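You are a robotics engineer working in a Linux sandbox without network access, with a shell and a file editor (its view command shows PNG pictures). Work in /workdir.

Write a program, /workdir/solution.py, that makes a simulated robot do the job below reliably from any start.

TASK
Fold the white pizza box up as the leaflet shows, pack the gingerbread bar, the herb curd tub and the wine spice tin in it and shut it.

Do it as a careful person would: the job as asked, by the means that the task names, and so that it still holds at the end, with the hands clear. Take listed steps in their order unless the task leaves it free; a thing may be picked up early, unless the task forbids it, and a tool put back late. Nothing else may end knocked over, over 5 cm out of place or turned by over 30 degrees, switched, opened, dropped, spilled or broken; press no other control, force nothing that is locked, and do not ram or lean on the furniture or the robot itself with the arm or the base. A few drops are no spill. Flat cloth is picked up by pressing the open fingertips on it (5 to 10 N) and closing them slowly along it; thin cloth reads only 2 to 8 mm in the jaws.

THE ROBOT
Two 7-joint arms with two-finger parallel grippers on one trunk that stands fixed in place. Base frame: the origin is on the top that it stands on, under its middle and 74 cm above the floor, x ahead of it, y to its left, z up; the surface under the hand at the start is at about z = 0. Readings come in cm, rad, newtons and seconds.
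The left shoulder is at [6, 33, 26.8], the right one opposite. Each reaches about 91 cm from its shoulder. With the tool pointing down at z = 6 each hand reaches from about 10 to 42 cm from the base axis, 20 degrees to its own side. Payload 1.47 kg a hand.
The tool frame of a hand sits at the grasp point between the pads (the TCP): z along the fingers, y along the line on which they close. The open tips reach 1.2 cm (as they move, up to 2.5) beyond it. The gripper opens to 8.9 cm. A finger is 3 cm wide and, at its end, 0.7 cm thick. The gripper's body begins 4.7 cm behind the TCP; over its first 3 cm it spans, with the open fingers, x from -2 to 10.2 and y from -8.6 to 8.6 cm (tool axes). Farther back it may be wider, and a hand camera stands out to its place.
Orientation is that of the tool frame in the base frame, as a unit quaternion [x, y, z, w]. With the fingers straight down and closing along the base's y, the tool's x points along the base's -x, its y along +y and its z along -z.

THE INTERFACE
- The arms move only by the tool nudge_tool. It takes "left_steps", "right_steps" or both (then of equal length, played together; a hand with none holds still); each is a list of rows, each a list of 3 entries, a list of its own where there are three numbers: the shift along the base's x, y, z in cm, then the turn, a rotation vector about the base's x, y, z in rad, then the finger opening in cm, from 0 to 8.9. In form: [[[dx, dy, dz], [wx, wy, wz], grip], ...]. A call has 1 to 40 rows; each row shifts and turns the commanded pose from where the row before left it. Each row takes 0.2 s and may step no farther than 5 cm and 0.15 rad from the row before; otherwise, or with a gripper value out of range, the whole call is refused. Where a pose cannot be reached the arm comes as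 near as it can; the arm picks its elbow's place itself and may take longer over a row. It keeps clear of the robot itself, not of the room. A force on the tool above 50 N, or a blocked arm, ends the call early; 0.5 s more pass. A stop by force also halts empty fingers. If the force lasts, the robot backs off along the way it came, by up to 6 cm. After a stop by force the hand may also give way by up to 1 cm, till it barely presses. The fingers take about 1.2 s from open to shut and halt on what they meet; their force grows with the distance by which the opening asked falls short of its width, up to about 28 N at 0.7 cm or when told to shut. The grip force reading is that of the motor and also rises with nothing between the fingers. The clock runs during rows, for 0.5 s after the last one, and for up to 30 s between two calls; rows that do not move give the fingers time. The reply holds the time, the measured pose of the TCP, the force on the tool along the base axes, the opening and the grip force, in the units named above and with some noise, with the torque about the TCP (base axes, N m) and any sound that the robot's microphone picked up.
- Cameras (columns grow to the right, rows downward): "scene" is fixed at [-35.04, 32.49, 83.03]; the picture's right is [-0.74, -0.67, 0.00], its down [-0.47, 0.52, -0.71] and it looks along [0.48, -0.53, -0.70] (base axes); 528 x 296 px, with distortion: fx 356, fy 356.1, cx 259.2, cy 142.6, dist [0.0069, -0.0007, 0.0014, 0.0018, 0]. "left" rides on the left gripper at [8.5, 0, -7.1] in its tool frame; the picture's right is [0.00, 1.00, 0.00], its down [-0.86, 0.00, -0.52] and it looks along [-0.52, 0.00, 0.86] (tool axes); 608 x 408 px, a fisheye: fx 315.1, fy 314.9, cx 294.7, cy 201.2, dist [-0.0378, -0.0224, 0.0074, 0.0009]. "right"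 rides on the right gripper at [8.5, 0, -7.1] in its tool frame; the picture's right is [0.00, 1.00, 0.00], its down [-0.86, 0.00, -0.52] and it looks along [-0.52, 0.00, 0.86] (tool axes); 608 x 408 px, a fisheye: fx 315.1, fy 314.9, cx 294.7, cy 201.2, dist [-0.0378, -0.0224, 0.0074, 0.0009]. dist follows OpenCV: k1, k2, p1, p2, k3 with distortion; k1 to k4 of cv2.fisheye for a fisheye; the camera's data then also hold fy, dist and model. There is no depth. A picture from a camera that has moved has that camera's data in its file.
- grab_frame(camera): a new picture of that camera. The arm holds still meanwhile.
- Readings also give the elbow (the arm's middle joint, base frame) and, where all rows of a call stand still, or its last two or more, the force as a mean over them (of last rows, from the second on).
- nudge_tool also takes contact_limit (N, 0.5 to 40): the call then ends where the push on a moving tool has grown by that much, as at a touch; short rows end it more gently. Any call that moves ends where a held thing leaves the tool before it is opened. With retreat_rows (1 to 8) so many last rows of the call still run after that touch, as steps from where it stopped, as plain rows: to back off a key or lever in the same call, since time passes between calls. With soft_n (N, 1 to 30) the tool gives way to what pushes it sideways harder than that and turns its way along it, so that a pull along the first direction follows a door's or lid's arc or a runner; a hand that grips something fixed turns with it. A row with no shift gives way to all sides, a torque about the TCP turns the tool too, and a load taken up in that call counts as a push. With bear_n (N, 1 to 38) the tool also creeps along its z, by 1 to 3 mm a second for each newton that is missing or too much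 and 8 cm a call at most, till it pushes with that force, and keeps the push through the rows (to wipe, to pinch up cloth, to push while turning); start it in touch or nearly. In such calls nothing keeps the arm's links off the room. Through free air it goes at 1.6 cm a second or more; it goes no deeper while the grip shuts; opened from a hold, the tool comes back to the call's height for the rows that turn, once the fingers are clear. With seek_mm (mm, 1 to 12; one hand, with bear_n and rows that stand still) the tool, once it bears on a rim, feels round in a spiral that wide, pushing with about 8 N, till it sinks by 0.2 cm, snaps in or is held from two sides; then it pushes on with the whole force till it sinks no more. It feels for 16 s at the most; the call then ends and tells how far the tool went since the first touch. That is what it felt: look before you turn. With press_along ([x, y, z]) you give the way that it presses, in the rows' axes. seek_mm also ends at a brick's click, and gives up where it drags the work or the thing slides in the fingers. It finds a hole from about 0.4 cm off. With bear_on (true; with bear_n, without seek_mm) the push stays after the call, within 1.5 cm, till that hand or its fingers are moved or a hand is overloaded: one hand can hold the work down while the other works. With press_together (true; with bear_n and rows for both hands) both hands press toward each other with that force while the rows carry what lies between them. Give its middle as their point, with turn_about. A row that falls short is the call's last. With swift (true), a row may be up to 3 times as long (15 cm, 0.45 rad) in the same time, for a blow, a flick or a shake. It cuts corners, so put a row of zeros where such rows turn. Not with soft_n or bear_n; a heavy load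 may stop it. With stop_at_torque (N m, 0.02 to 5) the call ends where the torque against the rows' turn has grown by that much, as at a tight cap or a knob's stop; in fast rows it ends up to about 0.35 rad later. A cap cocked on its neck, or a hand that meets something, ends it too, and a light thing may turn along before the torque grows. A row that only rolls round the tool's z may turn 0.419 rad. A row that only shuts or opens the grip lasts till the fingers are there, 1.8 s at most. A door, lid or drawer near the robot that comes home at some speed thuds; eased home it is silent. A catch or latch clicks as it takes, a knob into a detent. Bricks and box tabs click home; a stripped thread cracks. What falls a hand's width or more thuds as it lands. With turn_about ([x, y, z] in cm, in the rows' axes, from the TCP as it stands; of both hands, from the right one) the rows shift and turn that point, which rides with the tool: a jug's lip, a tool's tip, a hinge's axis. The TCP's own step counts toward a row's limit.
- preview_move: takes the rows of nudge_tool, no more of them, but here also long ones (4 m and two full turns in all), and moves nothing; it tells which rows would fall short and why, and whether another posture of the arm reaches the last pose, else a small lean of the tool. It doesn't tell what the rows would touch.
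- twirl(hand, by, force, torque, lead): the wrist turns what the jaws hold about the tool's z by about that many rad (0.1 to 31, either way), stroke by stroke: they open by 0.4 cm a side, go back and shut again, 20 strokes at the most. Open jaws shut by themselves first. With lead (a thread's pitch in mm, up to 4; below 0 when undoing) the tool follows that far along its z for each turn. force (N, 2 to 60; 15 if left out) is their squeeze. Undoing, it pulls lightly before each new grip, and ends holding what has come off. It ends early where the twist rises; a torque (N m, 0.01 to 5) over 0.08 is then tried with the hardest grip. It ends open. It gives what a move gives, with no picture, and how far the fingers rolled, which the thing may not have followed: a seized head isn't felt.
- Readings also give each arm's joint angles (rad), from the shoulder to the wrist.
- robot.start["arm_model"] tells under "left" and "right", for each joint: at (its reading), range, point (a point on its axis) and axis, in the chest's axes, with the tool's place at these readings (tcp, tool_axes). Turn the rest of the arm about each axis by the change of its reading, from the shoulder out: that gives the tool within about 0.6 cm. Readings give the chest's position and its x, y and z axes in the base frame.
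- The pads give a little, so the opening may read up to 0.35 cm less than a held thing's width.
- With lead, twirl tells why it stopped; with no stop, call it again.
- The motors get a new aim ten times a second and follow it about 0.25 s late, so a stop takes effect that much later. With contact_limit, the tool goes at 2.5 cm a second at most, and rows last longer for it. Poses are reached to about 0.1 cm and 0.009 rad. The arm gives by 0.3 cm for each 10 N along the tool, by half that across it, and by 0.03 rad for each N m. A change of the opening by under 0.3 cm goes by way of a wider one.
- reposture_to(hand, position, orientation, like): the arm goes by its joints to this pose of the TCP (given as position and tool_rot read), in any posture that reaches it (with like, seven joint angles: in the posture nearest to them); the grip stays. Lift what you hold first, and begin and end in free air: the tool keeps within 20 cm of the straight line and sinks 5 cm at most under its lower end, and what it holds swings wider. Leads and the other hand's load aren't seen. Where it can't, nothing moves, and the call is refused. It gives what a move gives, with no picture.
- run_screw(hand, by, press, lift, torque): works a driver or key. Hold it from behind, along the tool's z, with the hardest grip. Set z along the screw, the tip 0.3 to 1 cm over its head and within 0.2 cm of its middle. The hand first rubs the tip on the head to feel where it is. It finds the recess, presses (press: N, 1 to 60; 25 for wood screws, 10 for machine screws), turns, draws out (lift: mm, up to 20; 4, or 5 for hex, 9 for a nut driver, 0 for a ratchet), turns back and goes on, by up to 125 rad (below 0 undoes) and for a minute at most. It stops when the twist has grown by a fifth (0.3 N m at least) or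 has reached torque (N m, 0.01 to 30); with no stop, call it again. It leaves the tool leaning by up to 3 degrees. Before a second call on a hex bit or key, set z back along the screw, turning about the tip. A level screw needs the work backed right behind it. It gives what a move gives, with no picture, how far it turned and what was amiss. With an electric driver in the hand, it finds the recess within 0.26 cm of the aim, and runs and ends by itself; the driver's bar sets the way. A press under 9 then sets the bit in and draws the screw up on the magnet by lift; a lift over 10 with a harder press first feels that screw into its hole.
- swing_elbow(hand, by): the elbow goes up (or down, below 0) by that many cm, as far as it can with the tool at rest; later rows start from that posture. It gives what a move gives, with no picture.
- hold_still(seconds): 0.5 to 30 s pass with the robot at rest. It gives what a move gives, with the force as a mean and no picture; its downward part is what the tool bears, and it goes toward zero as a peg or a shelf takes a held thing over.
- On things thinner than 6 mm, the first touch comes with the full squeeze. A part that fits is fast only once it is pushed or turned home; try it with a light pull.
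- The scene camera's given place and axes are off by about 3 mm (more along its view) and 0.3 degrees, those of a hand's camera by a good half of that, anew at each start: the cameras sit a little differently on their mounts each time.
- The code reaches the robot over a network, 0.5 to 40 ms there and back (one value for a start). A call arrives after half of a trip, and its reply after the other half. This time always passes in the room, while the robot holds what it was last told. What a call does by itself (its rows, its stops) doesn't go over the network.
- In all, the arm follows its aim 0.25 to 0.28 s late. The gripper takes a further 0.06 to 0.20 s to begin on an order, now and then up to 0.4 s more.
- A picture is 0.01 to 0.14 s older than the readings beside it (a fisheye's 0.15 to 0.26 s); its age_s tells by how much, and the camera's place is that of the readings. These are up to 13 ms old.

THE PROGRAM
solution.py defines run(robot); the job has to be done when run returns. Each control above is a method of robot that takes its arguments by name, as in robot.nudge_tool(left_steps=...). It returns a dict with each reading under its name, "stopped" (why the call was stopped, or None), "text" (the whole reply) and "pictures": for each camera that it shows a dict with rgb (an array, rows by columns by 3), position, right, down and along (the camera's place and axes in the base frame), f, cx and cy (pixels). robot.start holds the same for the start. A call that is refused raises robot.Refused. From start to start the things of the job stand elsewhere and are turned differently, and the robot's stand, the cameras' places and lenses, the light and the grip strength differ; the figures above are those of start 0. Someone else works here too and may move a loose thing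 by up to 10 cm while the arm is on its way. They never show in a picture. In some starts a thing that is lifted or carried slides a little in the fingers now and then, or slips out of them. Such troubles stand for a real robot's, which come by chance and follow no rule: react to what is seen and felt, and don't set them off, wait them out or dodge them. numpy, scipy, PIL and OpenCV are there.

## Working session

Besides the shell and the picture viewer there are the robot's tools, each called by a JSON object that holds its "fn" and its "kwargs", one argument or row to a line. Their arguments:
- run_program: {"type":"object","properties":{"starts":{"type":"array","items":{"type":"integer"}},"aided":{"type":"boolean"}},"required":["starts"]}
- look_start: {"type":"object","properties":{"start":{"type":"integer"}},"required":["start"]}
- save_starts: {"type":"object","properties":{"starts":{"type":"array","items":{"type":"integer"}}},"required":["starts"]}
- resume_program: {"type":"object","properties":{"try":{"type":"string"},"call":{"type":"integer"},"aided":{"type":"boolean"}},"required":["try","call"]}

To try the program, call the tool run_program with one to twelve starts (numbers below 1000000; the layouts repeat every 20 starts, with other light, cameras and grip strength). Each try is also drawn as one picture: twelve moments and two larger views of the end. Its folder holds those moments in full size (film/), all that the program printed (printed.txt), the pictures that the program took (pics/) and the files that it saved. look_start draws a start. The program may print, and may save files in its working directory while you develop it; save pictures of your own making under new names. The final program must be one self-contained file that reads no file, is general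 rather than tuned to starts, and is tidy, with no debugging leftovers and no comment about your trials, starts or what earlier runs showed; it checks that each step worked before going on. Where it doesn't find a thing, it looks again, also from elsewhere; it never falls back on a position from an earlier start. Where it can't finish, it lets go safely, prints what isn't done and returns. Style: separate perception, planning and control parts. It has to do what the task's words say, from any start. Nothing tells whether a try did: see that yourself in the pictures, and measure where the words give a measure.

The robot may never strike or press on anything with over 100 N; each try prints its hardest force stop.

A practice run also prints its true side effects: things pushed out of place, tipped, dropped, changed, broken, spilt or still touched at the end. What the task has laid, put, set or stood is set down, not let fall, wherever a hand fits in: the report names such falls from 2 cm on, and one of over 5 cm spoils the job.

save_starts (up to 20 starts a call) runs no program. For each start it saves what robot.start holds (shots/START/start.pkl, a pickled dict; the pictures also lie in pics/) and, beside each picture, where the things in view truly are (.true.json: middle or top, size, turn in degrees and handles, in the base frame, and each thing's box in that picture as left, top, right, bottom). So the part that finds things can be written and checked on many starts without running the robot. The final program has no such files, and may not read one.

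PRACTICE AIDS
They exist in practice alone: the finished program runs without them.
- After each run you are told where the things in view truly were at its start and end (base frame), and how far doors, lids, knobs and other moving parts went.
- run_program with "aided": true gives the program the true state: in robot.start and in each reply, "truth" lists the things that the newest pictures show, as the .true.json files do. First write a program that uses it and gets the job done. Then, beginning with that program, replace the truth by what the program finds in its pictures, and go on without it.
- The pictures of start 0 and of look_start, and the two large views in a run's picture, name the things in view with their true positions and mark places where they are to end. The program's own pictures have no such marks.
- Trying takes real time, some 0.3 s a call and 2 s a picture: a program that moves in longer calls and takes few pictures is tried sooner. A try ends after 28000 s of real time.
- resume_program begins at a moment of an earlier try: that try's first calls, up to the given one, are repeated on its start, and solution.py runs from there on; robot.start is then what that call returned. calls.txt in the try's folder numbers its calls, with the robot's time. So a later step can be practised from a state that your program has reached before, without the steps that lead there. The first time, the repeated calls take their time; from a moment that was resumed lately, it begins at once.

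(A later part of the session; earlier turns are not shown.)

```bash
cd /workdir; cat dev/lib.py; cat dev/prim.py
```

```text
import numpy as np, cv2, pickle, json, time
from scipy.spatial.transform import Rotation as Rot, Slerp
np.set_printoptions(precision=2,suppress=True,linewidth=200)
import builtins
_log=open('log.txt','w'); _all=open('all.txt','w')
def print(*a,**k): builtins.print(*a,**k,file=_log,flush=True)
rad=np.radians; deg=np.degrees
HANDS=('left','right')
def V(*a): return np.array(a,float)
def unit(a): a=np.asarray(a,float); return a/np.linalg.norm(a)
def tool(z, x):
    z=unit(z); x=np.array(x,float); x=unit(x-z*(x@z))
    return Rot.from_matrix(np.column_stack([x,np.cross(z,x),z]))
def rv(axis,a): return Rot.from_rotvec(unit(axis)*rad(a))
def rodr(a,t):
    K=np.array([[0,-a[2],a[1]],[a[2],0,-a[0]],[-a[1],a[0],0]])
    return np.eye(3)+np.sin(t)*K+(1-np.cos(t))*K@K
class Arm:
    def __init__(s,m,chest):
        s.at=np.array(m['at']); s.rng=np.array(m['range']); s.pt=np.array(m['point'])+chest
        s.ax=np.array([unit(a) for a in m['axis']]); s.tcp=np.array(m['tcp'])+chest; s.R0=Rot.from_matrix(np.array(m['tool_axes']).T).as_matrix()
    def fk(s,q):
        R=np.eye(3); t=np.zeros(3); P=[];A=[]
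        for i in range(7):
            P.append(R@s.pt[i]+t); A.append(R@s.ax[i])
            Q=rodr(s.ax[i],q[i]-s.at[i]); t=t+R@(s.pt[i]-Q@s.pt[i]); R=R@Q
        return R@s.tcp+t,R@s.R0,np.array(P),np.array(A)
    def ik(s,p,R,q,ref=None,it=60):
        q=np.array(q,float); Rm=R.as_matrix()
        for k in range(it):
            t,M,P,A=s.fk(q)
            e=np.r_[(p-t)/30,Rot.from_matrix(Rm@M.T).as_rotvec()]
            J=np.vstack([np.cross(A,t-P).T/30,A.T])
            Ji=J.T@np.linalg.inv(J@J.T+1e-4*np.eye(6))
            dq=Ji@e
            if ref is not None and k<it-8:
                g=np.zeros(7); g[2]=-q[2]*.6; g[4]=-q[4]*.1
                dq+=(np.eye(7)-Ji@J)@g
            dq*=min(1,.4/np.abs(dq).max()) if np.abs(dq).max()>0 else 1
            q=np.clip(q+dq,s.rng[:,0]+.03,s.rng[:,1]-.03)
            if ref is None and np.abs(e).max()<1e-4: break
        return q,np.abs(e).max()
    def natural(s,p,R):
        w=p-24*R.apply([0,0,1])-s.pt[0]; az=np.arctan2(w[1],w[0]); x=R.apply([1,0,0])
        j7=(np.arctan2(x[1],x[0])-az+np.pi)%(2*np.pi)-np.pi
        best=None
        for d in (0,2*np.pi*-np.sign(j7)):
            q0=V(az*s.ax[0][2],0,0,1.0,0,1.0,np.clip((j7+d)*s.s7,-3,3))
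            q,e=s.ik(p,R,q0,ref=1)
            c=e*100+abs(q[2])
            if best is None or c<best[0]: best=(c,q,e)
            if e<1e-3 and abs(q[2])<.2: break
        return best[1:]
class Bot:
    def __init__(s,robot):
        s.r=robot; s.last=robot.start; s.T={}; s.n=0; s.B=Rot.identity(); s.o=V(0,0,0)
        s.grip={h:min(8.9,max(0,robot.start[h+'_width'])) for h in HANDS}
        am=robot.start.get('arm_model') or ARM_MODEL
        s.arm={h:Arm(am[h],V(0,0,26.8)) for h in HANDS}
        for a in s.arm.values():
            a.s7=np.sign(a.fk(V(0,0,0,1,0,1,0))[3][6][2])
        s.cmd={h:s.pose(h) for h in HANDS}
        s.note(robot.start)
    def note(s,r):
        s.n+=1
        _all.write('#%d\n%s\n'%(s.n-1,r['text'])); _all.flush()
        if 'left_position' in r: s.last=r
        if 'truth' in r:
            s.fresh=[]
            for t in r['truth']:
                n=t['name'].replace('white pizza box ','').replace('white pizza box','box'); s.T[n]=t; s.fresh.append(n)
        return r
    def pose(s,h): return np.array(s.last[h+'_position']),Rot.from_quat(s.last[h+'_tool_rot'])
    def force(s,h): return np.array(s.last[h+'_ft_force'])
    def extra(s):
        return [l for l in s.last['text'].split('\n') if not any(l.startswith(k) for k in('time_s','left_','right_','chest')) and 'joints allow' not in l]
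    def angles(s):
        ab=lambda n:''.join(w[0] for w in n.split()).upper()+('d' if n=='lid' else '')
        return ' '.join(f"{ab(n)}={s.T[n]['now']:.0f}" for n in sorted(s.fresh) if 'now' in s.T[n])+' box %s %s t%s'%(s.T['box']['centre'],s.T['box']['yaw'],s.T['box']['tilt'])
    def path(s,h,wps,step=3.0,ang=0.12):
        p0,R0=s.cmd[h]; g0=s.grip[h]; rows=[]
        for w in wps:
            p,R,g=(list(w)+[None]*2)[:3]; R=R0 if R is None else R; g=g0 if g is None else g
            p=p0 if p is None else np.array(p,float)
            d=p-p0; v=(R*R0.inv()).as_rotvec()
            n=int(max(1,np.ceil(np.linalg.norm(d)/step),np.ceil(np.linalg.norm(v)/ang)))
            rows+=[[list(d/n),list(v/n),float(g)]]*n
            p0,R0,g0=p,R,g
        return rows,(p0,R0),g0
    def move(s,step=3.0,ang=0.12,tag='',quiet=False,**kw):
        P={h:s.path(h,kw.pop(h),step,ang) for h in HANDS if h in kw}
        free=kw.pop('free',False)
        n=max(len(v[0]) for v in P.values())
        rows={h:v[0]+[[[0,0,0],[0,0,0],float(v[2])]]*(n-len(v[0])) for h,v in P.items()}
        bad=False
        for i in range(0,n,40):
            s.note(s.r.nudge_tool(**{h+'_steps':r[i:i+40] for h,r in rows.items()},**kw))
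            bad=bool(s.last['stopped']) or 'out of reach' in s.last['text']
            if bad: break
        if s.last['stopped']: s.cmd={h:s.pose(h) for h in HANDS}
        if free and 'held thing left' in (s.last['stopped'] or ''):
            return s.move(step,ang,tag,quiet,**{h:[(v[1][0],v[1][1],v[2])] for h,v in P.items()},**kw)
        for h,v in P.items():
            s.grip[h]=v[2]
            s.cmd[h]=s.pose(h) if (bad or 'bear_n' in kw or 'soft_n' in kw or MEASURED) else v[1]
            if not quiet or bad or 'heard' in s.last['text'] or 'click' in s.last['text']: print(f'#{s.n-1} {tag} {h[0]}',s.inbox(h),'e%.2f'%np.linalg.norm(s.pose(h)[0]-v[1][0]),'F',np.round(s.B.inv().apply(s.force(h)),1),'w',s.last[h+'_width'],'| o',np.round(s.B.inv().apply(s.force(HANDS[h=='left'])),0),'STOP' if s.last['stopped'] else '',[e[:130] for e in s.extra() if 'as much as was asked' not in e and 'stops so far' not in e] or '')
        return s.last
    def touch(s,h,d=(0,0,-3),lim=3):
        s.move(**{h:[(s.cmd[h][0]+V(*d),)]},contact_limit=lim,step=.15,tag='touch')
    def press(s,h,d=.45):
        s.move(**{h:[(s.cmd[h][0]-V(0,0,d),)]+[(None,)]*2},step=.05,tag='press')
    def bear(s,h,n,rows=6):
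        s.move(**{h:[(None,)]*rows},bear_n=n,bear_on=True,tag='bear')
    def ang(s,*names): return ' '.join(f"{n}={s.T[n]['now']:.1f}" if n in s.fresh else n+'=?' for n in names)+' box %s %s t%s'%(s.T['box']['centre'],s.T['box']['yaw'],s.T['box']['tilt'])
    def repost(s,h,p,R):
        q,e=s.arm[h].natural(np.array(p,float),R)
        s.note(s.r.reposture_to(hand=h,position=list(map(float,p)),orientation=list(R.as_quat()),like=list(q)))
        s.cmd[h]=s.pose(h)
        print(f'#{s.n-1} repost',h,'e %.3f'%e,np.array(s.last[h+'_joint angles']))
    def look(s,c):
        r=s.note(s.r.grab_frame(camera=c)); return r['pictures'][c]
    def boxframe(s):
        b=s.T['box']; yaw=b['yaw']
        M={'left side':(-8.12,0),'right side':(8.12,0),'front wall':(0,-8.65),'back wall':(0,8.65)}
        A=[(0,0)]+[M[n] for n in M if n in s.fresh]; Q=[b['centre'][:2]]+[s.T[n]['pivot'][:2] for n in M if n in s.fresh]
        A=np.array(A,float); Q=np.array(Q); a=A-A.mean(0); q=Q-Q.mean(0)
        ys=[yaw]
        if len(A)>2: ys+=[yaw+(deg(np.arctan2((a[:,0]*q[:,1]-a[:,1]*q[:,0]).sum(),(a*q).sum()))-yaw+180)%360-180]*2
        s.B=rv([0,0,1],np.mean(ys)); s.o=V(*Q.mean(0),0)-s.B.apply(V(*A.mean(0),0))
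    def inbox(s,h): return s.B.inv().apply(s.pose(h)[0]-s.o)
    def W(s,*p): return s.o+s.B.apply(V(*p) if len(p)==3 else np.array(p[0],float))
MEASURED=False
def tiplen(g): return float(np.interp(g,[0,2,4,6,7.5,8.9],[2.44,2.52,2.43,2.1,1.72,1.23]))

ARM_MODEL= {'left': {'at': [0.60598, 0.3269, 0.20752, 1.67587, -0.07261, 1.14616, -2.3089], 'range': [[-3.05433, 3.05433], [-2.02458, 2.05949], [-3.05433, 3.05433], [-0.05236, 3.15905], [-3.05433, 3.05433], [-1.65806, 3.10669], [-3.05433, 3.05433]], 'point': [[6.0, 33.0, 0.0], [6.0, 33.0, 0.0], [13.73, 27.64, 27.75], [17.12, 23.98, 26.1], [40.68, -1.08, 19.04], [40.68, -1.08, 19.04], [45.79, -6.71, 9.34]], 'axis': [[0.0, 0.0, -1.0], [0.5696, 0.8219, 0.0], [-0.264, 0.1829, -0.947], [0.7177, 0.6932, -0.0662], [-0.6131, 0.6741, 0.4119], [0.7398, 0.6729, 0.0], [0.0, 0.0, 1.0]], 'slides': [False, False, False, False, False, False, False], 'tcp': [45.79, -6.71, -5.64], 'tool_axes': [[-1.0, 0.0, 0.0], [0.0, 1.0, 0.0], [0.0, 0.0, -1.0]]}, 'right': {'at': [-0.91926, -0.59428, 0.42778, 2.28499, 0.23859, 1.41197, 2.54486], 'range': [[-3.05433, 3.05433], [-2.02458, 2.05949], [-3.05433, 3.05433], [-0.05236, 3.15905], [-3.05433, 3.05433], [-1.65806, 3.10669], [-3.05433, 3.05433]], 'point': [[6.0, -33.0, 0.0], [6.0, -33.0, 0.0], [-3.95, -19.95, 24.28], [0.18, -21.78, 26.95], [30.17, -39.93, 28.99], [30.17, -39.93, 28.99], [36.47, -44.2, 19.3]], 'axis': [[0.0, 0.0, 1.0], [0.7952, 0.6063, 0.0], [-0.3395, 0.4453, 0.8285], [0.5152, 0.825, -0.2323], [0.8171, -0.5546, -0.1577], [0.5618, 0.8273, 0.0012], [0.0011, 0.0007, -1.0]], 'slides': [False, False, False, False, False, False, False], 'tcp': [36.49, -44.19, 4.32], 'tool_axes': [[-1.0, -0.0003, -0.0011], [-0.0003, 1.0, 0.0007], [0.0011, 0.0007, -1.0]]}}
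Z=V(0,0,1); X=V(1,0,0); Y=V(0,1,0)
STILL=[(None,)]*2
BASE={'left':V(6,33,0),'right':V(6,-33,0)}
def other(h): return HANDS[h=='left']
def fbox(b,h): return b.B.inv().apply(b.force(h))
def tippose(b,P,Rb,g,toward=None):
    """TCP pose that puts the tip (middle, or the pad edge of the finger on side `toward`) at box point P."""
    y=0 if toward is None else np.sign(Rb.apply([0,1,0])@toward)*g/2
    return (b.W(np.array(P,float)-Rb.apply([0,y,tiplen(g)])),b.B*Rb,g)
def tipnow(b,h,toward=None):
    p,R=b.pose(h); R=b.B.inv()*R; g=b.last[h+'_width']
    y=0 if toward is None else np.sign(R.apply([0,1,0])@toward)*g/2
    return b.inbox(h)+R.apply([0,y,tiplen(g)])
def down(cam,lean=(0,0,0)):
    """tool down, camera toward cam, body leaning by the vector lean (degrees)"""
    R=tool([0,0,-1],cam); lean=np.array(lean,float)
    return R if not lean.any() else rv(np.cross(Z,lean),np.linalg.norm(lean))*R
def pressed(b,h,P,Rb,g,depth):
    low=1.5*abs(Rb.apply(X)[2])+(g/2+.7)*abs(Rb.apply(Y)[2])
    p,R,g=tippose(b,(P[0],P[1],.3+low-depth),Rb,g)
    return (p+.3*max(depth,0)*unit((BASE[h]-p)*V(1,1,0)),R,g)
def hold(b,h,P,Rb,g=0,N=22):
    b.move(**{h:[pressed(b,h,P,Rb,g,-max(1,tipnow(b,h)[2]-.5)),pressed(b,h,P,Rb,g,-.5)]},quiet=True)
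    d=N/55
    for k in range(4):
        b.move(**{h:[pressed(b,h,P,Rb,g,d)]+STILL},step=.12,quiet=True)
        f=b.force(h)[2]
        if f>N*.87: break
        d+=(N-f)/35
    print('hold',h,P,'d %.2f'%d,fbox(b,h),np.array(b.last[h+'_joint angles']))
def rise(b,h,z=8,g=None):
    p=b.cmd[h][0].copy(); p[2]=z; b.move(**{h:[(p,None,g)]},quiet=True,free=True)
def joints(b): print('   q',np.array(b.last['left_joint angles']),np.array(b.last['right_joint angles']))
def drag(b,c,yaw,PL=(0,-11),PR=(0,4),g=2):
    Rb=b.B.inv()*down(X); P={'left':PL,'right':PR}
    b.move(**{h:[tippose(b,(*P[h],max(1,tipnow(b,h)[2])),Rb,g),tippose(b,(*P[h],.7),Rb,g)] for h in HANDS},quiet=True)
    b.move(**{h:[pressed(b,h,P[h],Rb,g,.55)]+STILL for h in HANDS},step=.1,tag='dragpress')
    b.o=V(*c,0); b.B=rv(Z,yaw); Rb=b.B.inv()*down(X)
    E={h:pressed(b,h,P[h],Rb,g,.55) for h in HANDS}
    E={h:(e[0]+.6*unit(e[0]-b.cmd[h][0]),e[1],g) for h,e in E.items()}
    n=int(max(np.linalg.norm(E[h][0]-b.cmd[h][0]) for h in HANDS)/.7)+1
    b.move(**{h:[(b.cmd[h][0]+(E[h][0]-b.cmd[h][0])*k/n,) for k in range(1,n+1)] for h in HANDS},tag='drag')
    b.move(**{h:[(b.cmd[h][0]+V(0,0,12),)] for h in HANDS},quiet=True,free=True)
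def peel(b,h,H,out,L,Rb,g,pre,top,name):
    """friction lift of a flat panel's edge; H hinge point (box frame, z=0)"""
    def at(r,a): return tippose(b,H+r*(np.cos(rad(a))*out+np.sin(rad(a))*Z)-.05*Z,Rb,g,out)
    b.move(**{h:[tippose(b,H+(L+.7)*out+Z*max(1,tipnow(b,h)[2]),Rb,g,out),tippose(b,H+(L+.7)*out+Z*.5,Rb,g,out)]},quiet=True)
    b.move(**{h:[at(L+.7,0)]},step=.15,quiet=True)
    b.move(**{h:[at(L-pre,0)]+[at(L-pre-.15*k/5,top*k/5) for k in range(1,6)]},step=.6,tag='peel')
    print('  ',b.ang(name))
    b.move(**{h:[at(L+.3,top),tippose(b,H+(L+.8)*out+Z*L*np.sin(rad(top)),Rb,g,out)]},step=.6,quiet=True)
    print('  ',b.ang(name))
def side(b,sg,yp,yf,hp,hf,lean):
    h='left' if sg>0 else 'right'; o=other(h); name='left side' if sg<0 else 'right side'
    out=V(sg,0,0); g=2.5; Rb=down(Y*sg,out*6); H=V(sg*8.1,yp,0); Rh=down(-Y*sg,-out*lean)
    hold(b,o,hp,Rh,0,26)
    peel(b,h,H,out,4.85,Rb,g,.9,36,name); joints(b)
    if hf!=hp: rise(b,o,3.7); hold(b,o,hf,Rh,0,16)
    H=V(sg*8.1,yf,0); Rb=down(Y*sg,out*10)
    def P(x,z): return tippose(b,H+x*out+z*Z,Rb,g,out)
    def A(a,r=3.8): return P(r*np.cos(rad(a))+.15*np.sin(rad(a)),.15+r*np.sin(rad(a))-.15*np.cos(rad(a)))
    b.move(**{h:[P(5.7,2),P(5.6,.25)]},step=1.5,quiet=True)
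    b.move(**{h:[P(4.6,.25),P(4.0,1.2),P(3.3,2.2),P(2.2,3.0)]+[A(a) for a in (75,90,105,120,130,139)]+STILL},step=.6,tag='fold')
    print('  ',b.ang(name)); joints(b)
    b.move(**{h:[A(a) for a in (125,110,95,80,65)]+[P(2.2,7)]},step=1,quiet=True)
    print('  ',b.ang(name))
def ear(b,h,sx,sy,cam,top=112):
    name=('left' if sx<0 else 'right')+(' front ear' if sy<0 else ' back ear')
    H=V(sx*9.2,sy*8.35,0); Rb=down(cam)
    def A(a,z=2.8,r=4.0):
        d=np.cos(rad(a))*sy*Y-np.sin(rad(a))*sx*X; n=np.sin(rad(a))*sy*Y+np.cos(rad(a))*sx*X
        ext=abs(n@Rb.apply(X))*1.5+abs(n@Rb.apply(Y))*.7+.15
        return tippose(b,H+r*d+ext*n+z*Z,Rb,0)
    b.move(**{h:[A(-25,7.5),A(-25)]},quiet=True)
    b.move(**{h:[A(a) for a in np.linspace(a0+10,top,11)]},step=1,tag="ear")
    print('  ',b.ang(name,name.split()[0]+' side')); joints(b)
    b.move(**{h:[A(a) for a in np.linspace(top-15,45,4)]+[A(45,8)]},step=1.5,quiet=True)
    print('  ',b.ang(name,name.split()[0]+' side'))
def slide(b,h,P,Rb,c,N=7):
    hold(b,h,P,Rb,0,N); d=V(*c,0)-b.o
    b.move(**{h:[(b.cmd[h][0]+d+.3*unit(d),)]},step=.4,bear_n=N,tag='slide')
    rise(b,h,14)
def front(b):
    h='left'; out=-Y; g=5; Rb=down(-X,out*6.5); H=V(0,-8.65,0); L=10.05
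    def P(x,z): return tippose(b,H+x*out+z*Z,Rb,g,out)
    def A(a,r,m): return P(r*np.cos(rad(a)),.15+r*np.sin(rad(a))-m)
    b.move(left=[P(L+.9,max(1,tipnow(b,h)[2])),P(L+.9,.5)],quiet=True)
    b.move(left=[P(L+.9,.03)],step=.15,quiet=True)
    b.move(left=[P(L-.45,.03)]+STILL,step=.4,tag='seat'); e=(tipnow(b,h,out)-H)@out; print('edge',e)
    b.move(left=[A(a,L-.45,.2) for a in (6,12,18,24,30,36,42)],step=1.2,tag='peel'); print(b.angles())
    b.move(left=[P(L+.9,6),P(L+.9,.3)],step=1.5,quiet=True); print(b.angles())
    Rb=down(-X,out*4)
    def P(x,z): return tippose(b,H+x*out+z*Z,Rb,2 if z>6 else 5,out)
    b.move(left=[P(L+.9,.3)]+STILL,quiet=True)
    b.move(left=[P(L-.45,.3)]+[A(a,L-.35,1.2) for a in (15,22,29,36,43,50)],step=1.2,tag='raise'); print(b.angles())
    for w in ((57,64,71),(78,85),(92,),(99,)):
        b.move(left=[A(a,L-.35,1.2) for a in w]+STILL,step=.7,tag='raise'); b.look('left'); print(b.angles())
    for w in ((-2.7,8),(-3.6,7.2),(-4.2,6.2)):
< truncated lines 234-282 >
...(b,o,hf,Rh,0,16)
    H=V(sg*8.1,yf,0); Rb=down(Y*sg,out*10); g=2.5
    def A(a,r=3.9): return P(r*np.cos(rad(a))+.15*np.sin(rad(a)),.15+r*np.sin(rad(a))-.15*np.cos(rad(a)))
    b.move(**{h:[P(5.7,2),P(5.7,2),P(5.6,.25)]},step=1.5,quiet=True)
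    b.move(**{h:[P(4.6,.25),P(4.0,1.2),P(3.3,2.2),P(2.2,3.0)]+[A(a) for a in (75,90,105,120,130,139)]+STILL},step=.6,tag='fold')
    print('  ',b.ang(name)); a=139
    for k in range(8):
        f=np.linalg.norm(fbox(b,h))
        if f>FM: break
        a+=np.clip((FM+2-f)*.6,2,7)
        b.move(**{h:[A(a,3.9+(a-139)*.02)]+STILL},step=.2,quiet=True); print('   a %.0f'%a,fbox(b,h),b.ang(name))
    b.move(**{h:[A(a) for a in (140,125,110,95,80)]+[P(1.2,7)]},step=1,quiet=True)
    print('  ',b.ang(name))
def ear(b,h,sx,sy,cam,top=112):
    name=('left' if sx<0 else 'right')+(' front ear' if sy<0 else ' back ear')
    H=V(sx*(8.1+2.8/np.tan(rad(b.T[name.split()[0]+' side']['now']))-.2),sy*8.35,0); Rb=down(cam)
    def A(a,z=2.8,r=4.0):
        d=np.cos(rad(a))*sy*Y-np.sin(rad(a))*sx*X; n=np.sin(rad(a))*sy*Y+np.cos(rad(a))*sx*X
        ext=abs(n@Rb.apply(X))*1.5+abs(n@Rb.apply(Y))*.7+.15
        return tippose(b,H+r*d+ext*n+z*Z,Rb,0)
    a0=b.T[name]["now"]-15; b.move(**{h:[A(a0,7.5),A(a0)]},quiet=True)
    b.move(**{h:[A(a) for a in np.linspace(a0+10,top,11)]},step=1,tag="ear")
    s=b.ang(name,name.split()[0]+' side')
    b.move(**{h:[A(a) for a in np.linspace(top-15,45,4)]+[A(45,8)]},step=1.5,quiet=True)
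    print('  ',s.split('box')[0],'->',b.ang(name,name.split()[0]+' side'))
def frep(b,t,h='left',tw=-Y):
    f=fbox(b,h); a,e=edge_truth(b); p=tipnow(b,h,tw)-V(0,-8.65,0)
    print('#%d'%(b.n-1),t,'ang',a,'tip %.2f %.2f'%(-p[1],p[2]),'w',b.last[h+'_width'],'F %.1f %.1f'%(-f[1],f[2]),b.T['box']['centre'],'S %.0f %.0f E %.0f %.0f'%tuple(b.T[n]['now'] for n in ('left side','right side','left front ear','right front ear')),b.last['stopped'] or '',[e[:100] for e in b.extra() if 'as much as was asked' not in e and 'stops so far' not in e] or '')
def front1(b,x0=-4.4,L=10.35):
    h='left'; out=-Y; g=5; Rb=down(-X,out*6); H=V(x0,-8.65,0)
    def P(x,z): return tippose(b,H+x*out+z*Z,Rb,g,out)
    x,z0=seat(b,h,P,out,L,12); r=x-5.2
    b.move(left=[P(5.2+(r+d)*np.cos(rad(a)),z0+(r+d)*np.sin(rad(a))) for a,d in ((3,0),(10,0),(20,.05),(30,.1),(40,.15),(50,.25),(60,.3))],quiet=True); frep(b,'curl')
    b.move(left=[P(L-1,4.2),P(L+1,4)],quiet=True); frep(b,'rest'); joints(b)
def front2(b,x0=-4.4,L=10.35):
    out=-Y; H=V(x0,-8.65,0)
    def P(x,z,g=0,lean=10): return tippose(b,H+x*out+z*Z,down(-X,out*lean),g,-out)
    b.move(left=[P(L+1.8,4)]*5+[P(L+1.8,.4)],quiet=True); joints(b)
    b.move(left=[P(*w) for w in ((10.3,.4),(9.8,1.8),(9.1,3.2),(7.5,5.2),(5.1,6.6),(2.2,7.3,0,6),(-.3,7.6,0,2))],step=.6,quiet=True); frep(b,'up',tw=Y)
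    for w in ([(-.8,7.6,1.2,0),(-1.2,7.5,2.4,0),(-1.6,7.4,3.6,0),(-1.9,7.3,4.8,0)],[(-3.3,6.4,4.8,0)],[(-4,5.6,4.8,0)],[(-4.1,4.5,4.5,0)],[(-3.9,3.3,4.1,0)],[(-3.2,2.2,3.4,0)],[(-2.6,1.7,2.8,0),(-2,1.3,2.2,0)],[(-1.4,1.2,1.6,0),(-.85,1.2,1,0)],[(-.5,1.2,.3,0)]):
        b.move(left=[P(*q) for q in w]+STILL,step=.6,quiet=True); frep(b,w[-1],tw=Y)
        if np.linalg.norm(fbox(b,'left'))>25: break
    b.look('left')
def ear(b,h,sx,sy,cam,top=150,z=1.2):
    name=('left' if sx<0 else 'right')+(' front ear' if sy<0 else ' back ear')
    H=V(sx*8.1,sy*8.35,0); Rb=down(cam)
    def A(a,z=z,r=4.0):
        d=np.cos(rad(a))*sy*Y-np.sin(rad(a))*sx*X; n=np.sin(rad(a))*sy*Y+np.cos(rad(a))*sx*X
        c=np.sign(n@Rb.apply(X))*1.5*Rb.apply(X)+np.sign(n@Rb.apply(Y))*.7*Rb.apply(Y)
        ext=c@n+.15
        return tippose(b,H+r*d+ext*n+z*Z,Rb,0)
    a0=b.T[name]["now"]-15; b.move(**{h:[A(a0,7.5),A(a0)]},quiet=True)
    b.move(**{h:[A(a) for a in np.arange(top,a0,-12)[::-1]]+STILL},step=1,tag="ear")
    s=b.ang(name,name.split()[0]+' side')
    b.move(**{h:[A(a) for a in np.linspace(top-15,75,5)]+[A(75,8)]},step=1.5,quiet=True)
    print('  ',s.split('box')[0],'->',b.ang(name,name.split()[0]+' side'))
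def front2(b,x0=-4.4,L=10.35):
    out=-Y; H=V(x0,-8.65,0)
    def P(x,z,g=0,lean=15): return tippose(b,H+x*out+z*Z,down(-X,out*lean-X*lean),g,-out)
    b.move(left=[P(L+1.8,4)]*5+[P(L+1.8,.55)],quiet=True); joints(b)
    for w in ([(10.3,.55),(9.7,1.8),(9,3.1)],[(7.3,5.0,0,13)],[(5.0,6.4,0,10)],[(2.2,7.2,0,6)],[(-.3,7.6,0,2)]):
        b.move(left=[P(*q) for q in w],step=.6,quiet=True); frep(b,w[-1],tw=Y)
    if b.T['front wall']['now']<30: return
    for w in ([(-.8,7.6,1.2,0),(-1.2,7.5,2.4,0),(-1.6,7.4,3.6,0),(-1.9,7.3,4.8,0)],[(-3.3,6.4,4.8,0)],[(-4,5.6,4.8,0)],[(-4.1,4.5,4.5,0)],[(-3.9,3.3,4.1,0)],[(-3.2,2.2,3.4,0)],[(-2.6,1.7,2.8,0),(-2,1.3,2.2,0)],[(-1.4,1.2,1.6,0),(-.85,1.2,1,0)],[(-.5,1.2,.3,0)]):
        b.move(left=[P(*q) for q in w]+STILL,step=.6,quiet=True); frep(b,w[-1],tw=Y)
        if np.linalg.norm(fbox(b,'left'))>25: break
    b.look('left')
def drag(b,c,yaw,PL=(0,-11),PR=(0,4),N=9):
    Rb=b.B.inv()*down(X); P={'left':PL,'right':PR}
    b.move(**{h:[tippose(b,(*P[h],max(1,tipnow(b,h)[2])),Rb,0),tippose(b,(*P[h],.7),Rb,0)] for h in HANDS},quiet=True)
    b.move(**{h:[pressed(b,h,P[h],Rb,0,.2)]+STILL for h in HANDS},step=.1,tag='dragpress')
    S={h:b.W(*P[h],0) for h in HANDS}
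    b.o=V(*c,0); b.B=rv(Z,yaw)
    D={h:b.W(*P[h],0)-S[h] for h in HANDS}; D={h:d+.4*unit(d) for h,d in D.items()}
    n=int(max(np.linalg.norm(d) for d in D.values())/.6)+1
    b.move(**{h:[(b.cmd[h][0]+D[h]*k/n,) for k in range(1,n+1)] for h in HANDS},bear_n=N,tag='drag')
    b.move(**{h:[(b.cmd[h][0]+V(0,0,12),)] for h in HANDS},quiet=True,free=True)
def side(b,sg,yp,yf,hp,hf,lean,FM=21):
    h='left' if sg>0 else 'right'; o=other(h); name='left side' if sg<0 else 'right side'
    out=V(sg,0,0); g=4.5; Rb=down(Y*sg,out*6.5); H=V(sg*8.1,yp,0); Rh=down(-Y*sg,-out*lean)
    hold(b,o,hp,Rh,0,26)
    def P(x,z): return tippose(b,H+x*out+z*Z,Rb,g,out)
    x,z0=seat(b,h,P,out,4.85,12)
    b.move(**{h:[P(r*np.cos(rad(a)),z0+r*np.sin(rad(a))) for a,r in ((3,x),(10,x),(20,x+.05),(30,x+.1),(40,x+.15))]},quiet=True); s=b.ang(name)
    b.move(**{h:[P(4.3,3),P(5.7,3)]},quiet=True); print('  ',s,b.ang(name))
    if hf!=hp: rise(b,o,3.7); hold(b,o,hf,Rh,0,24)
    H=V(sg*8.1,yf,0); Rb=down(Y*sg,out*6); g=2.5
    def A(a,r=3.9): return P(r*np.cos(rad(a))+.15*np.sin(rad(a)),.15+r*np.sin(rad(a))-.15*np.cos(rad(a)))
    b.move(**{h:[P(5.7,2),P(5.7,2),P(5.6,.25)]},step=1.5,quiet=True)
    b.move(**{h:[P(4.35,.25),P(4.05,1.1),P(3.6,1.9),P(2.9,2.6),P(2.1,3.1)]+[A(a) for a in (75,90,105,120,130,140,150,158)]+STILL},step=.6,tag='fold')
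    print('  ',b.ang(name)); a=158
    for k in range(8):
        f=np.linalg.norm(fbox(b,h))
        if f>FM: break
        a+=np.clip((FM+2-f)*.6,2,7)
        b.move(**{h:[A(a,3.9+(a-158)*.02)]+STILL},step=.2,quiet=True); print('   a %.0f'%a,fbox(b,h),b.ang(name))
    for w in ([A(a) for a in (160,140,125,110,95,80)],[A(80),P(1.2,7)]): b.move(**{h:w},step=1,quiet=True,free=True)
    print('  ',b.ang(name))
def front2(b,x0=-4.4,L=10.35):
    out=-Y; H=V(x0,-8.65,0)
    def P(x,z,g=0,lean=15): return tippose(b,H+x*out+z*Z,down(-X,out*lean-X*lean),g,-out)
    b.move(left=[P(L+1.8,4)]*5+[P(L+1.8,.55)],quiet=True)
    b.move(left=[P(*q) for q in [(10.3,.55),(9.7,1.8),(9,3.1),(7.3,5.0,0,13),(5.0,6.4,0,10),(2.2,7.2,0,6),(-.3,7.6,0,2)]],step=.6,quiet=True); frep(b,'up',tw=Y)
    if b.T['front wall']['now']<30: return
    for w in ([(-1.9,7.3),(-3.2,6.4)],[(-3.9,5.2)],[(-3.9,4.2)],[(-3.5,3.2)],[(-2.8,2.4)],[(-2,1.9)],[(-1.2,1.7)]):
        b.move(left=[P(*q,0,0) for q in w]+STILL,step=.6,quiet=True); frep(b,w[-1],tw=Y)
        if np.linalg.norm(fbox(b,'left'))>15: break
    b.look('left')
    b.move(left=[P(*q,0,0) for q in ((-3,2.4),(-4.5,4),(-5,7),(-4,10))],step=1,quiet=True); frep(b,'rest',tw=Y)
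def side(b,sg,yp,yf,hp,hf,lean,FM=21):
    h='left' if sg>0 else 'right'; o=other(h); name='left side' if sg<0 else 'right side'
    out=V(sg,0,0); g=4.5; Rb=down(Y*sg,out*6); H=V(sg*8.1,yp,0); Rh=down(-Y*sg,-out*lean)
    def holder(p):
        hold(b,o,p,Rh,0,31); f=fbox(b,o)
        b.move(**{o:[(b.cmd[o][0]+b.B.apply(out*(.07*(f@out+7))),)]+STILL},quiet=True); print('  bias',fbox(b,o))
    holder(hp)
    def P(x,z): return tippose(b,H+x*out+z*Z,Rb,g,out)
    for k in range(4):
        x,z0=seat(b,h,P,out,4.85,14)
        b.move(**{h:[P(r*np.cos(rad(a)),z0+r*np.sin(rad(a))) for a,r in ((4,x),(14,x-.1),(28,x-.1),(42,x-.05),(52,x))]},quiet=True); s=b.ang(name); f=fbox(b,h)
        b.move(**{h:[P(4.0,3.6),P(5.7,3.3)]},quiet=True); print('  ',f,s,b.ang(name))
        if np.linalg.norm(f)>3 or k: break
    if hf!=hp: rise(b,o,3.7); holder(hf)
    H=V(sg*8.1,yf,0); g=2.5
    def A(a,r=3.9): return P(r*np.cos(rad(a))+.15*np.sin(rad(a)),.15+r*np.sin(rad(a))-.15*np.cos(rad(a)))
    b.move(**{h:[P(5.7,2),P(5.7,2),P(5.6,.25)]},step=1.5,quiet=True)
    b.move(**{h:[P(4.1,.25),P(3.8,1.1),P(3.4,1.9),P(2.8,2.6),P(2.1,3.1)]+[A(a) for a in (75,90,105,120,130,140,150,158)]+STILL},step=.6,tag='fold')
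    print('  ',b.ang(name)); a=158
    if np.linalg.norm(fbox(b,h))<2: raise SystemError('lost')
    for k in range(8):
        f=np.linalg.norm(fbox(b,h))
        if f>FM: break
        a+=np.clip((FM+2-f)*.6,2,7)
        b.move(**{h:[A(a,3.9+(a-158)*.02)]+STILL},step=.2,quiet=True); print('   a %.0f'%a,fbox(b,h),b.ang(name))
    for w in ([A(a) for a in (160,140,125,110,95,80)],[A(80),P(1.2,7)]): b.move(**{h:w},step=1,quiet=True,free=True)
    print('  ',b.ang(name))
def front2(b,x0=-4.4,L=10.35):
    out=-Y; H=V(x0,-8.65,0)
    def P(x,z,lean=0,e=-1):
        R=down(-Y,out*lean-X*lean); return tippose(b,H+x*out+z*Z-R.apply(X)*1.5*e,R,0)
    b.move(left=[P(L+1.5,4,8)]*5+[P(L+1.5,.45,8)],quiet=True); joints(b)
    for w in ([(9.6,.45,8),(9,1.8,8),(8.3,3.1,8)],[(6.6,5.0,8),(4.3,6.4,6),(1.5,7.2,3),(-1,7.6)]):
        b.move(left=[P(*q) for q in w],step=.6,quiet=True); frep(b,w[-1])
    if b.T['front wall']['now']<30: return
    for w in ([(-2.6,7.3),(-3.9,6.4)],[(-3.7,5.7,0,1)],[(-3.6,4.6,0,1),(-3.2,3.3,0,1)],[(-2.5,2.3,0,1)],[(-1.8,1.7,0,1)],[(-1.3,1.7,0,1)],[(-.8,1.7,0,1)],[(-.3,1.7,0,1)],[(.1,1.7,0,1)]):
        b.move(left=[P(*q) for q in w]+STILL,step=.6,quiet=True); frep(b,w[-1])
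        if np.linalg.norm(fbox(b,'left'))>16: break
    b.look('left')
    b.move(left=[P(*q,0,1) for q in ((-3,2.0),(-4.5,4),(-5,7),(-4,10))],step=1,quiet=True); frep(b,'rest')
def front2(b,x0=-4.4,L=10.35):
    out=-Y
    def P(x,z,lean=0,e=-1,X0=x0):
        R=down(-Y,out*lean-X*lean*(e<0 and x>0)); return tippose(b,V(X0,-8.65,0)+x*out+z*Z-R.apply(X)*1.5*e,R,0)
    b.move(left=[P(L+1.5,4,8)]*5+[P(L+1.5,.45,8)],quiet=True)
    b.move(left=[P(*q) for q in [(9.6,.45,8),(9,1.8,8),(8.3,3.1,8),(6.6,5.0,8),(4.3,6.4,8),(1.5,7.2,8,-1,-3),(-1,7.6,8,-1,-2)]],step=.6,quiet=True); frep(b,'up')
    if b.T['front wall']['now']<30: return
    for w in ([(-2.6,7.3,10,-1),(-3.9,6.4,12,-1),(-3.7,5.7,12,1)],[(-3.6,4.6,10,1),(-3.2,3.3,6,1)],[(-2.5,2.3,2,1)],[(-1.8,1.7,0,1)],[(-1.3,1.7,0,1)],[(-.8,1.7,0,1)],[(-.3,1.7,0,1)],[(.1,1.7,0,1)]):
        b.move(left=[P(*q,-1) for q in w]+STILL,step=.6,quiet=True); frep(b,w[-1]); print('    M',b.last['right_torque'])
        if np.linalg.norm(fbox(b,'left'))>16: break
    b.look('left')
    b.move(left=[P(*q,8,1,-1) for q in ((-2.5,2.0),(-3.5,4),(-3.5,7),(-2,10))],step=1,quiet=True); frep(b,'rest')
def dirv(a): return V(0,np.cos(rad(a)),np.sin(rad(a)))
def chain(t1,t2):
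    H2=V(0,8.65,.15)+4.85*dirv(t1); return H2,H2+16.25*dirv(t1+t2)
def tilt(beta,p,R):
    Q=rv(X,beta) if beta else Rot.identity(); E=V(0,-8.8,0)
    return E+Q.apply(p-E),Q*R
def flap_grip(t1,t2,t3,x0=-2,skew=25,cam=-1,r=1.2,beta=0):
    d=dirv(t1+t2+t3); back=np.cos(rad(skew))*d-np.sin(rad(skew))*X
    return tilt(beta,chain(t1,t2)[1]+(r+1.5*abs(np.sin(rad(skew)))*.5)*d+x0*X+2.44*back,tool(-back,cam*X))
def wall_grip(x0=4.5,skew=10,beta=0,up=0):
    back=np.cos(rad(skew))*Z-np.sin(rad(skew))*X
    return tilt(beta,V(x0,-8.3,1.6+up)+2.44*back,tool(-back,-X))
def wing_grip(t1,t2,sg,phi,cone=12,cam=1,r=2.6,s=12.4,up=0):
    a=dirv(t1+t2); n=dirv(t1+t2+90); u=np.cos(rad(phi))*sg*X+np.sin(rad(phi))*n
    back=np.cos(rad(cone))*a+np.sin(rad(cone))*u
    return chain(t1,t2)[0]+sg*7.75*X+s*a+r*u+(2.44+up)*back,tool(-back,cam*u)
def Wp(b,pr,g=None): return (b.W(pr[0]),b.B*pr[1],g)
def lerp(a,c,n): return [np.array(a,float)+(np.array(c,float)-np.array(a,float))*k/n for k in range(1,n+1)]
def lrep(b,t):
    g=lambda n:('%.0f'%b.T[n]['now'] if n in b.fresh else '?')
    print('#%d'%(b.n-1),t,'BW',g('back wall'),'Ld',g('lid'),'Fl',g('lid flap'),'W',g('left lid wing'),g('right lid wing'),'WT',g('wall top'),'box',b.T['box']['centre'],b.T['box']['yaw'],b.T['box']['tilt'],'FL',fbox(b,'left').round(1),'FR',fbox(b,'right').round(1),'w',b.last['left_width'],b.last['right_width'])
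def back(pr,d): return pr[0]-pr[1].apply(Z)*d,pr[1]
def side_grip(sg,cam,up=0,y=0): return V(sg*8.1,y,2.2+2.44+up),down(cam)
def pack(b,h,name,P,cam,g,zt):
    t=b.T[name]; c=V(*t['centre'][:2],0); R=b.B*down(cam)
    Rg=R
    if 'bar' in name:
        d=V(np.cos(rad(t['yaw'])),np.sin(rad(t['yaw'])),0); Rg=down(d*np.sign(d@V(1,.3,0)))
    b.repost(h,c+Z*14,Rg)
    b.move(**{h:[(None,None,g+2.5)]},quiet=True)
    b.move(**{h:[(c+Z*(zt+2.35),None,g+2.5)]},quiet=True); b.move(**{h:[(None,None,0)]},quiet=True)
    b.move(**{h:[(c+Z*12,)]+STILL*3},quiet=True); print(name,'w',b.last[h+'_width'],b.last[h+'_mean force'])
    e=b.W(*P,0)
    b.move(**{h:[(e+Z*12,R),(e+Z*(zt+2.35+.9),R)]},quiet=True); b.move(**{h:[(e+Z*(zt+2.35+.3),R)]+STILL},step=.2,quiet=True); print('  set',b.force(h)); joints(b)
    b.move(**{h:[(None,None,g+.8)]},quiet=True); b.move(**{h:[(e+Z*16,)]},quiet=True,free=True)
def wing_peg(t1,t2,sg,x,s=11.5,d=1.9,lean=18,fw=8,up=0):
    R=down(-sg*X,sg*X*lean+Y*fw); P=chain(t1,t2)[0]+s*dirv(t1+t2)+d*dirv(t1+t2+90)+sg*x*X+up*Z
    return P-R.apply(V(1.5,0,2.44)),R
def wing_grip(t1,t2,sg,phi,cone=48,cam=-1,r=2.4,s=8.7,up=0):
    a=dirv(t1+t2); n=dirv(t1+t2+90); u=np.cos(rad(phi))*sg*X+np.sin(rad(phi))*n
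    bk=np.cos(rad(cone))*a+np.sin(rad(cone))*u
    return chain(t1,t2)[0]+sg*7.75*X+s*a+r*u+(2.44+up)*bk,tool(-bk,cam*u)
def goto(b,h,p,R,z=30):
    rise(b,h,max(z,b.cmd[h][0][2])); b.repost(h,V(p[0],p[1],max(z,p[2])),R); b.move(**{h:[(p,R)]},quiet=True)
def pack(b,h,name,P,cam,g,zt):
    t=b.T[name]; c=V(*t['centre'][:2],0); R=b.B*down(cam); Rg=R
    if 'bar' in name:
        d=V(np.cos(rad(t['yaw'])),np.sin(rad(t['yaw'])),0); Rg=down(d*np.sign(d@V(1,.3,0)))
    goto(b,h,c+Z*14,Rg,24)
    b.move(**{h:[(None,None,g+2.5)]},quiet=True)
    b.move(**{h:[(c+Z*(zt+2.35),None,g+2.5)]},quiet=True); b.move(**{h:[(None,None,0)]},quiet=True)
    e=b.W(*P,0); m=b.W(P[0],0,0)
    b.move(**{h:[(c+Z*11,),(V(m[0],m[1]+np.sign(c[1])*16,11),R),(m+Z*11,R),(e+Z*10,R),(e+Z*(zt+2.35+.9),R)]},quiet=True); b.move(**{h:[(e+Z*(zt+2.35+.3),R)]+STILL},step=.2,quiet=True)
    b.move(**{h:[(None,None,g+.8)]},quiet=True); b.move(**{h:[(e+Z*10,),(m+Z*12,),(V(22,np.sign(c[1])*20,24),)]},quiet=True,free=True)
```

```bash
cd /workdir; sed -n '232,284p' dev/prim.py; cat dev/viz.py dev/layouts.py dev/rd.py dev/l.sh dev/m.sh dev/mont.py
```

```text
    if hf!=hp: rise(b,o,3.7); hold(b,o,hf,Rh,0,24)
    H=V(sg*8.1,yf,0); Rb=down(Y*sg,out*6); g=2.5
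    def A(a,r=3.9): return P(r*np.cos(rad(a))+.15*np.sin(rad(a)),.15+r*np.sin(rad(a))-.15*np.cos(rad(a)))
    b.move(**{h:[P(5.7,2),P(5.7,2),P(5.6,.25)]},step=1.5,quiet=True)
    b.move(**{h:[P(4.35,.25),P(4.05,1.1),P(3.6,1.9),P(2.9,2.6),P(2.1,3.1)]+[A(a) for a in (75,90,105,120,130,140,150,158)]+STILL},step=.6,tag='fold')
    print('  ',b.ang(name)); a=158
    for k in range(8):
        f=np.linalg.norm(fbox(b,h))
        if f>FM: break
        a+=np.clip((FM+2-f)*.6,2,7)
        b.move(**{h:[A(a,3.9+(a-158)*.02)]+STILL},step=.2,quiet=True); print('   a %.0f'%a,fbox(b,h),b.ang(name))
    for w in ([A(a) for a in (160,140,125,110,95,80)],[A(80),P(1.2,7)]): b.move(**{h:w},step=1,quiet=True,free=True)
    print('  ',b.ang(name))
def front2(b,x0=-4.4,L=10.35):
    out=-Y; H=V(x0,-8.65,0)
    def P(x,z,g=0,lean=15): return tippose(b,H+x*out+z*Z,down(-X,out*lean-X*lean),g,-out)
    b.move(left=[P(L+1.8,4)]*5+[P(L+1.8,.55)],quiet=True)
    b.move(left=[P(*q) for q in [(10.3,.55),(9.7,1.8),(9,3.1),(7.3,5.0,0,13),(5.0,6.4,0,10),(2.2,7.2,0,6),(-.3,7.6,0,2)]],step=.6,quiet=True); frep(b,'up',tw=Y)
    if b.T['front wall']['now']<30: return
    for w in ([(-1.9,7.3),(-3.2,6.4)],[(-3.9,5.2)],[(-3.9,4.2)],[(-3.5,3.2)],[(-2.8,2.4)],[(-2,1.9)],[(-1.2,1.7)]):
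        b.move(left=[P(*q,0,0) for q in w]+STILL,step=.6,quiet=True); frep(b,w[-1],tw=Y)
        if np.linalg.norm(fbox(b,'left'))>15: break
    b.look('left')
    b.move(left=[P(*q,0,0) for q in ((-3,2.4),(-4.5,4),(-5,7),(-4,10))],step=1,quiet=True); frep(b,'rest',tw=Y)
def side(b,sg,yp,yf,hp,hf,lean,FM=21):
    h='left' if sg>0 else 'right'; o=other(h); name='left side' if sg<0 else 'right side'
    out=V(sg,0,0); g=4.5; Rb=down(Y*sg,out*6); H=V(sg*8.1,yp,0); Rh=down(-Y*sg,-out*lean)
    def holder(p):
        hold(b,o,p,Rh,0,31); f=fbox(b,o)
        b.move(**{o:[(b.cmd[o][0]+b.B.apply(out*(.07*(f@out+7))),)]+STILL},quiet=True); print('  bias',fbox(b,o))
    holder(hp)
    def P(x,z): return tippose(b,H+x*out+z*Z,Rb,g,out)
    for k in range(4):
        x,z0=seat(b,h,P,out,4.85,14)
        b.move(**{h:[P(r*np.cos(rad(a)),z0+r*np.sin(rad(a))) for a,r in ((4,x),(14,x-.1),(28,x-.1),(42,x-.05),(52,x))]},quiet=True); s=b.ang(name); f=fbox(b,h)
        b.move(**{h:[P(4.0,3.6),P(5.7,3.3)]},quiet=True); print('  ',f,s,b.ang(name))
        if np.linalg.norm(f)>3 or k: break
    if hf!=hp: rise(b,o,3.7); holder(hf)
    H=V(sg*8.1,yf,0); g=2.5
    def A(a,r=3.9): return P(r*np.cos(rad(a))+.15*np.sin(rad(a)),.15+r*np.sin(rad(a))-.15*np.cos(rad(a)))
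    b.move(**{h:[P(5.7,2),P(5.7,2),P(5.6,.25)]},step=1.5,quiet=True)
    b.move(**{h:[P(4.1,.25),P(3.8,1.1),P(3.4,1.9),P(2.8,2.6),P(2.1,3.1)]+[A(a) for a in (75,90,105,120,130,140,150,158)]+STILL},step=.6,tag='fold')
    print('  ',b.ang(name)); a=158
    if np.linalg.norm(fbox(b,h))<2: raise SystemError('lost')
    for k in range(8):
        f=np.linalg.norm(fbox(b,h))
        if f>FM: break
        a+=np.clip((FM+2-f)*.6,2,7)
        b.move(**{h:[A(a,3.9+(a-158)*.02)]+STILL},step=.2,quiet=True); print('   a %.0f'%a,fbox(b,h),b.ang(name))
    for w in ([A(a) for a in (160,140,125,110,95,80)],[A(80),P(1.2,7)]): b.move(**{h:w},step=1,quiet=True,free=True)
    print('  ',b.ang(name))
def front2(b,x0=-4.4,L=10.35):
    out=-Y; H=V(x0,-8.65,0)
import cv2,numpy as np,json
def load(path):
    d=json.load(open(path+'.json')); d['rgb']=cv2.imread(path+'.png')[...,::-1].copy(); return d
def project(c,P):
    P=np.asarray(P,float); d=P-np.array(c['position'])
    x=d@np.array(c['right']); y=d@np.array(c['down']); z=d@np.array(c['along'])
    k=c['dist']
    if c['model']=='fisheye':
        r=np.hypot(x,y)+1e-9; th=np.arctan2(r,z); t2=th*th
        s=th*(1+t2*(k[0]+t2*(k[1]+t2*(k[2]+t2*k[3]))))/r
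        u,v=x*s,y*s
    else:
        u,v=x/z,y/z; r2=u*u+v*v; s=1+r2*(k[0]+r2*(k[1]+r2*k[4]))
        u,v=u*s+2*k[2]*u*v+k[3]*(r2+2*u*u), v*s+k[2]*(r2+2*v*v)+2*k[3]*u*v
    return np.stack([c['f']*u+c['cx'],c['fy']*v+c['cy']],-1)
def rect(c,o,ex,ey,xr,yr,ppc):
    X,Y=np.meshgrid(np.arange(xr[0],xr[1],1/ppc),np.arange(yr[0],yr[1],1/ppc))
    uv=project(c,np.array(o)+X[...,None]*np.array(ex)+Y[...,None]*np.array(ey)).astype(np.float32)
    return cv2.remap(c['rgb'],uv[...,0],uv[...,1],cv2.INTER_CUBIC)
import json,pickle,numpy as np,cv2
half=[(0,-18.7),(2.6,-18.7),(2.6,-19),(6.2,-19),(6.2,-18.7),(7.5,-18.7),(7.8,-14.2),(8.3,-13.5),(8.4,-14),(11.8,-14),(12.8,-12.2),(12.95,-8.35),(12.95,8.35),(12.8,12.2),(11.8,14),(8.4,14),(7.75,14.2),(8.95,15),(10.05,16),(10.85,17),(11.65,18.5),(11.65,27.7),(7.75,29.1),(7.15,29.75),(6,33.7),(0,33.7)]
out=np.array(half+[(-x,y) for x,y in half[::-1]])
def L(s):
    T={}
    for c in ('scene','left','right'):
        for t in json.load(open(f'shots/{s}/pics/000_{c}.true.json'))['things']: T[t['name']]=t
    return T,pickle.load(open(f'shots/{s}/start.pkl','rb'))
if __name__=='__main__':
  ims=[]
  for s in range(20):
    T,d=L(s); k=3.2
    im=np.full((230,400,3),255,np.uint8)
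    px=lambda P:np.int32(np.c_[(55-np.atleast_2d(P)[:,1])*k,(60-np.atleast_2d(P)[:,0])*k])
    def put(P,t,col):
        a=np.radians(t['yaw']); R=np.array([[np.cos(a),-np.sin(a)],[np.sin(a),np.cos(a)]])
        cv2.polylines(im,[px(np.array(P)@R.T+t['centre'][:2])],True,col,1,cv2.LINE_AA)
    rc=lambda t:np.array([(1,1),(1,-1),(-1,-1),(-1,1)])*np.array(t['size'][:2])/2
    for n,t in T.items():
        if n=='white pizza box': put(out,t,(0,0,0)); put(rc(t),t,(128,128,128))
        elif n in('leaflet','gingerbread bar'): put(rc(t),t,(200,0,0) if n=='leaflet' else (0,90,160))
        elif n in('herb curd tub','wine spice tin'): cv2.circle(im,tuple(map(int,px(t['centre'][:2])[0])),int(2.7*k),(0,160,0) if 'herb' in n else (0,0,200),-1)
        elif 'size' in t and 'inside' not in n: print(s,n,t)
    for c,r in (((0,0),5),((6,33),6.5),((6,-33),6.5)): cv2.circle(im,tuple(map(int,px(c)[0])),int(r*k),(90,90,90),-1)
    for h in('left','right'): cv2.drawMarker(im,tuple(map(int,px(d[h+'_position'][:2])[0])),(200,0,200),cv2.MARKER_CROSS,8)
    cv2.putText(im,str(s),(4,16),0,.6,(0,0,0),1); cv2.rectangle(im,(0,0),(399,229),(200,200,200)); ims.append(im)
    print(s,[ (n[:4],t['centre'][:2],t['yaw']) for n,t in T.items() if 'centre' in t and 'size' in t], d['pictures']['scene']['position'])
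  cv2.imwrite('tmp/a.png',np.vstack([np.hstack(ims[i:i+4]) for i in range(0,20,4)]))
import sys,glob,re
d=glob.glob('/workdir/runs/%03d_*'%int(sys.argv[1]))[0]
for blk in open(d+'/all.txt').read().split('#')[1:]:
    n=int(blk.split('\n')[0])
    if int(sys.argv[2])<=n<=int(sys.argv[3]):
        print(n,' '.join(l.replace('left_','l').replace('right_','r').replace('ft_force','F').replace('position','p').replace('torque','M').replace('width','w').replace('grasp_force','g').replace(': ','=').replace(', ',',') for l in blk.split('\n') if re.match(r'time|(left|right)_(ft_force|position|torque|width|grasp_f)',l)))
#!/bin/bash
d=$(ls -d /workdir/runs/* | tail -1); [ -n "$1" ] && d=$(ls -d /workdir/runs/$(printf %03d $1)_*)
echo $d; cat $(find $d -name log.txt) | cut -c1-${2:-200} | sed 's/  */ /g; s/\[ /[/g'; tail -20 $d/printed.txt
#!/bin/bash
cd /workdir; python3 dev/mont.py $(ls runs | tail -1 | cut -c1-3 | sed 's/^0*//') "$@"
import sys,cv2,numpy as np,glob,os
# usage: mont.py run scale cols names...
run=glob.glob('/workdir/runs/%03d_*'%int(sys.argv[1]))[0]; sc=float(sys.argv[2]); cols=int(sys.argv[3])
fs=[f for f in sorted(glob.glob(run+'/pics/*.png')) if not os.path.basename(f).startswith('000')]
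if len(sys.argv)>4:
    if sys.argv[4]=='film': fs=sorted(glob.glob(run+'/film/*.png')); sel=sys.argv[5:]
    elif sys.argv[4]=='own': fs=sorted(f for f in glob.glob(run+'/*.png')+glob.glob(run+'/*/*.png') if '/pics/' not in f and '/film' not in f); sel=sys.argv[5:]
    else: sel=sys.argv[4:]
    if sel: fs=[fs[int(i)] for i in sel]
ims=[]
for f in fs:
    im=cv2.imread(f)
    if f.endswith(('_left.png','_right.png')) and '/pics/' in f: im=cv2.rotate(im,cv2.ROTATE_180)
    im=cv2.resize(im,None,fx=sc,fy=sc,interpolation=cv2.INTER_CUBIC if sc>1 else cv2.INTER_AREA)
    cv2.putText(im,os.path.basename(f)[:-4],(4,16),0,.5,(0,255,255),1); ims.append(im)
h=max(i.shape[0] for i in ims); w=max(i.shape[1] for i in ims)
ims=[cv2.copyMakeBorder(i,0,h-i.shape[0],0,w-i.shape[1],0) for i in ims]
while len(ims)%cols: ims.append(np.zeros_like(ims[0]))
cv2.imwrite('/workdir/tmp/a.png',np.vstack([np.hstack(ims[i:i+cols]) for i in range(0,len(ims),cols)]))
print(len(fs),'pictures')
```

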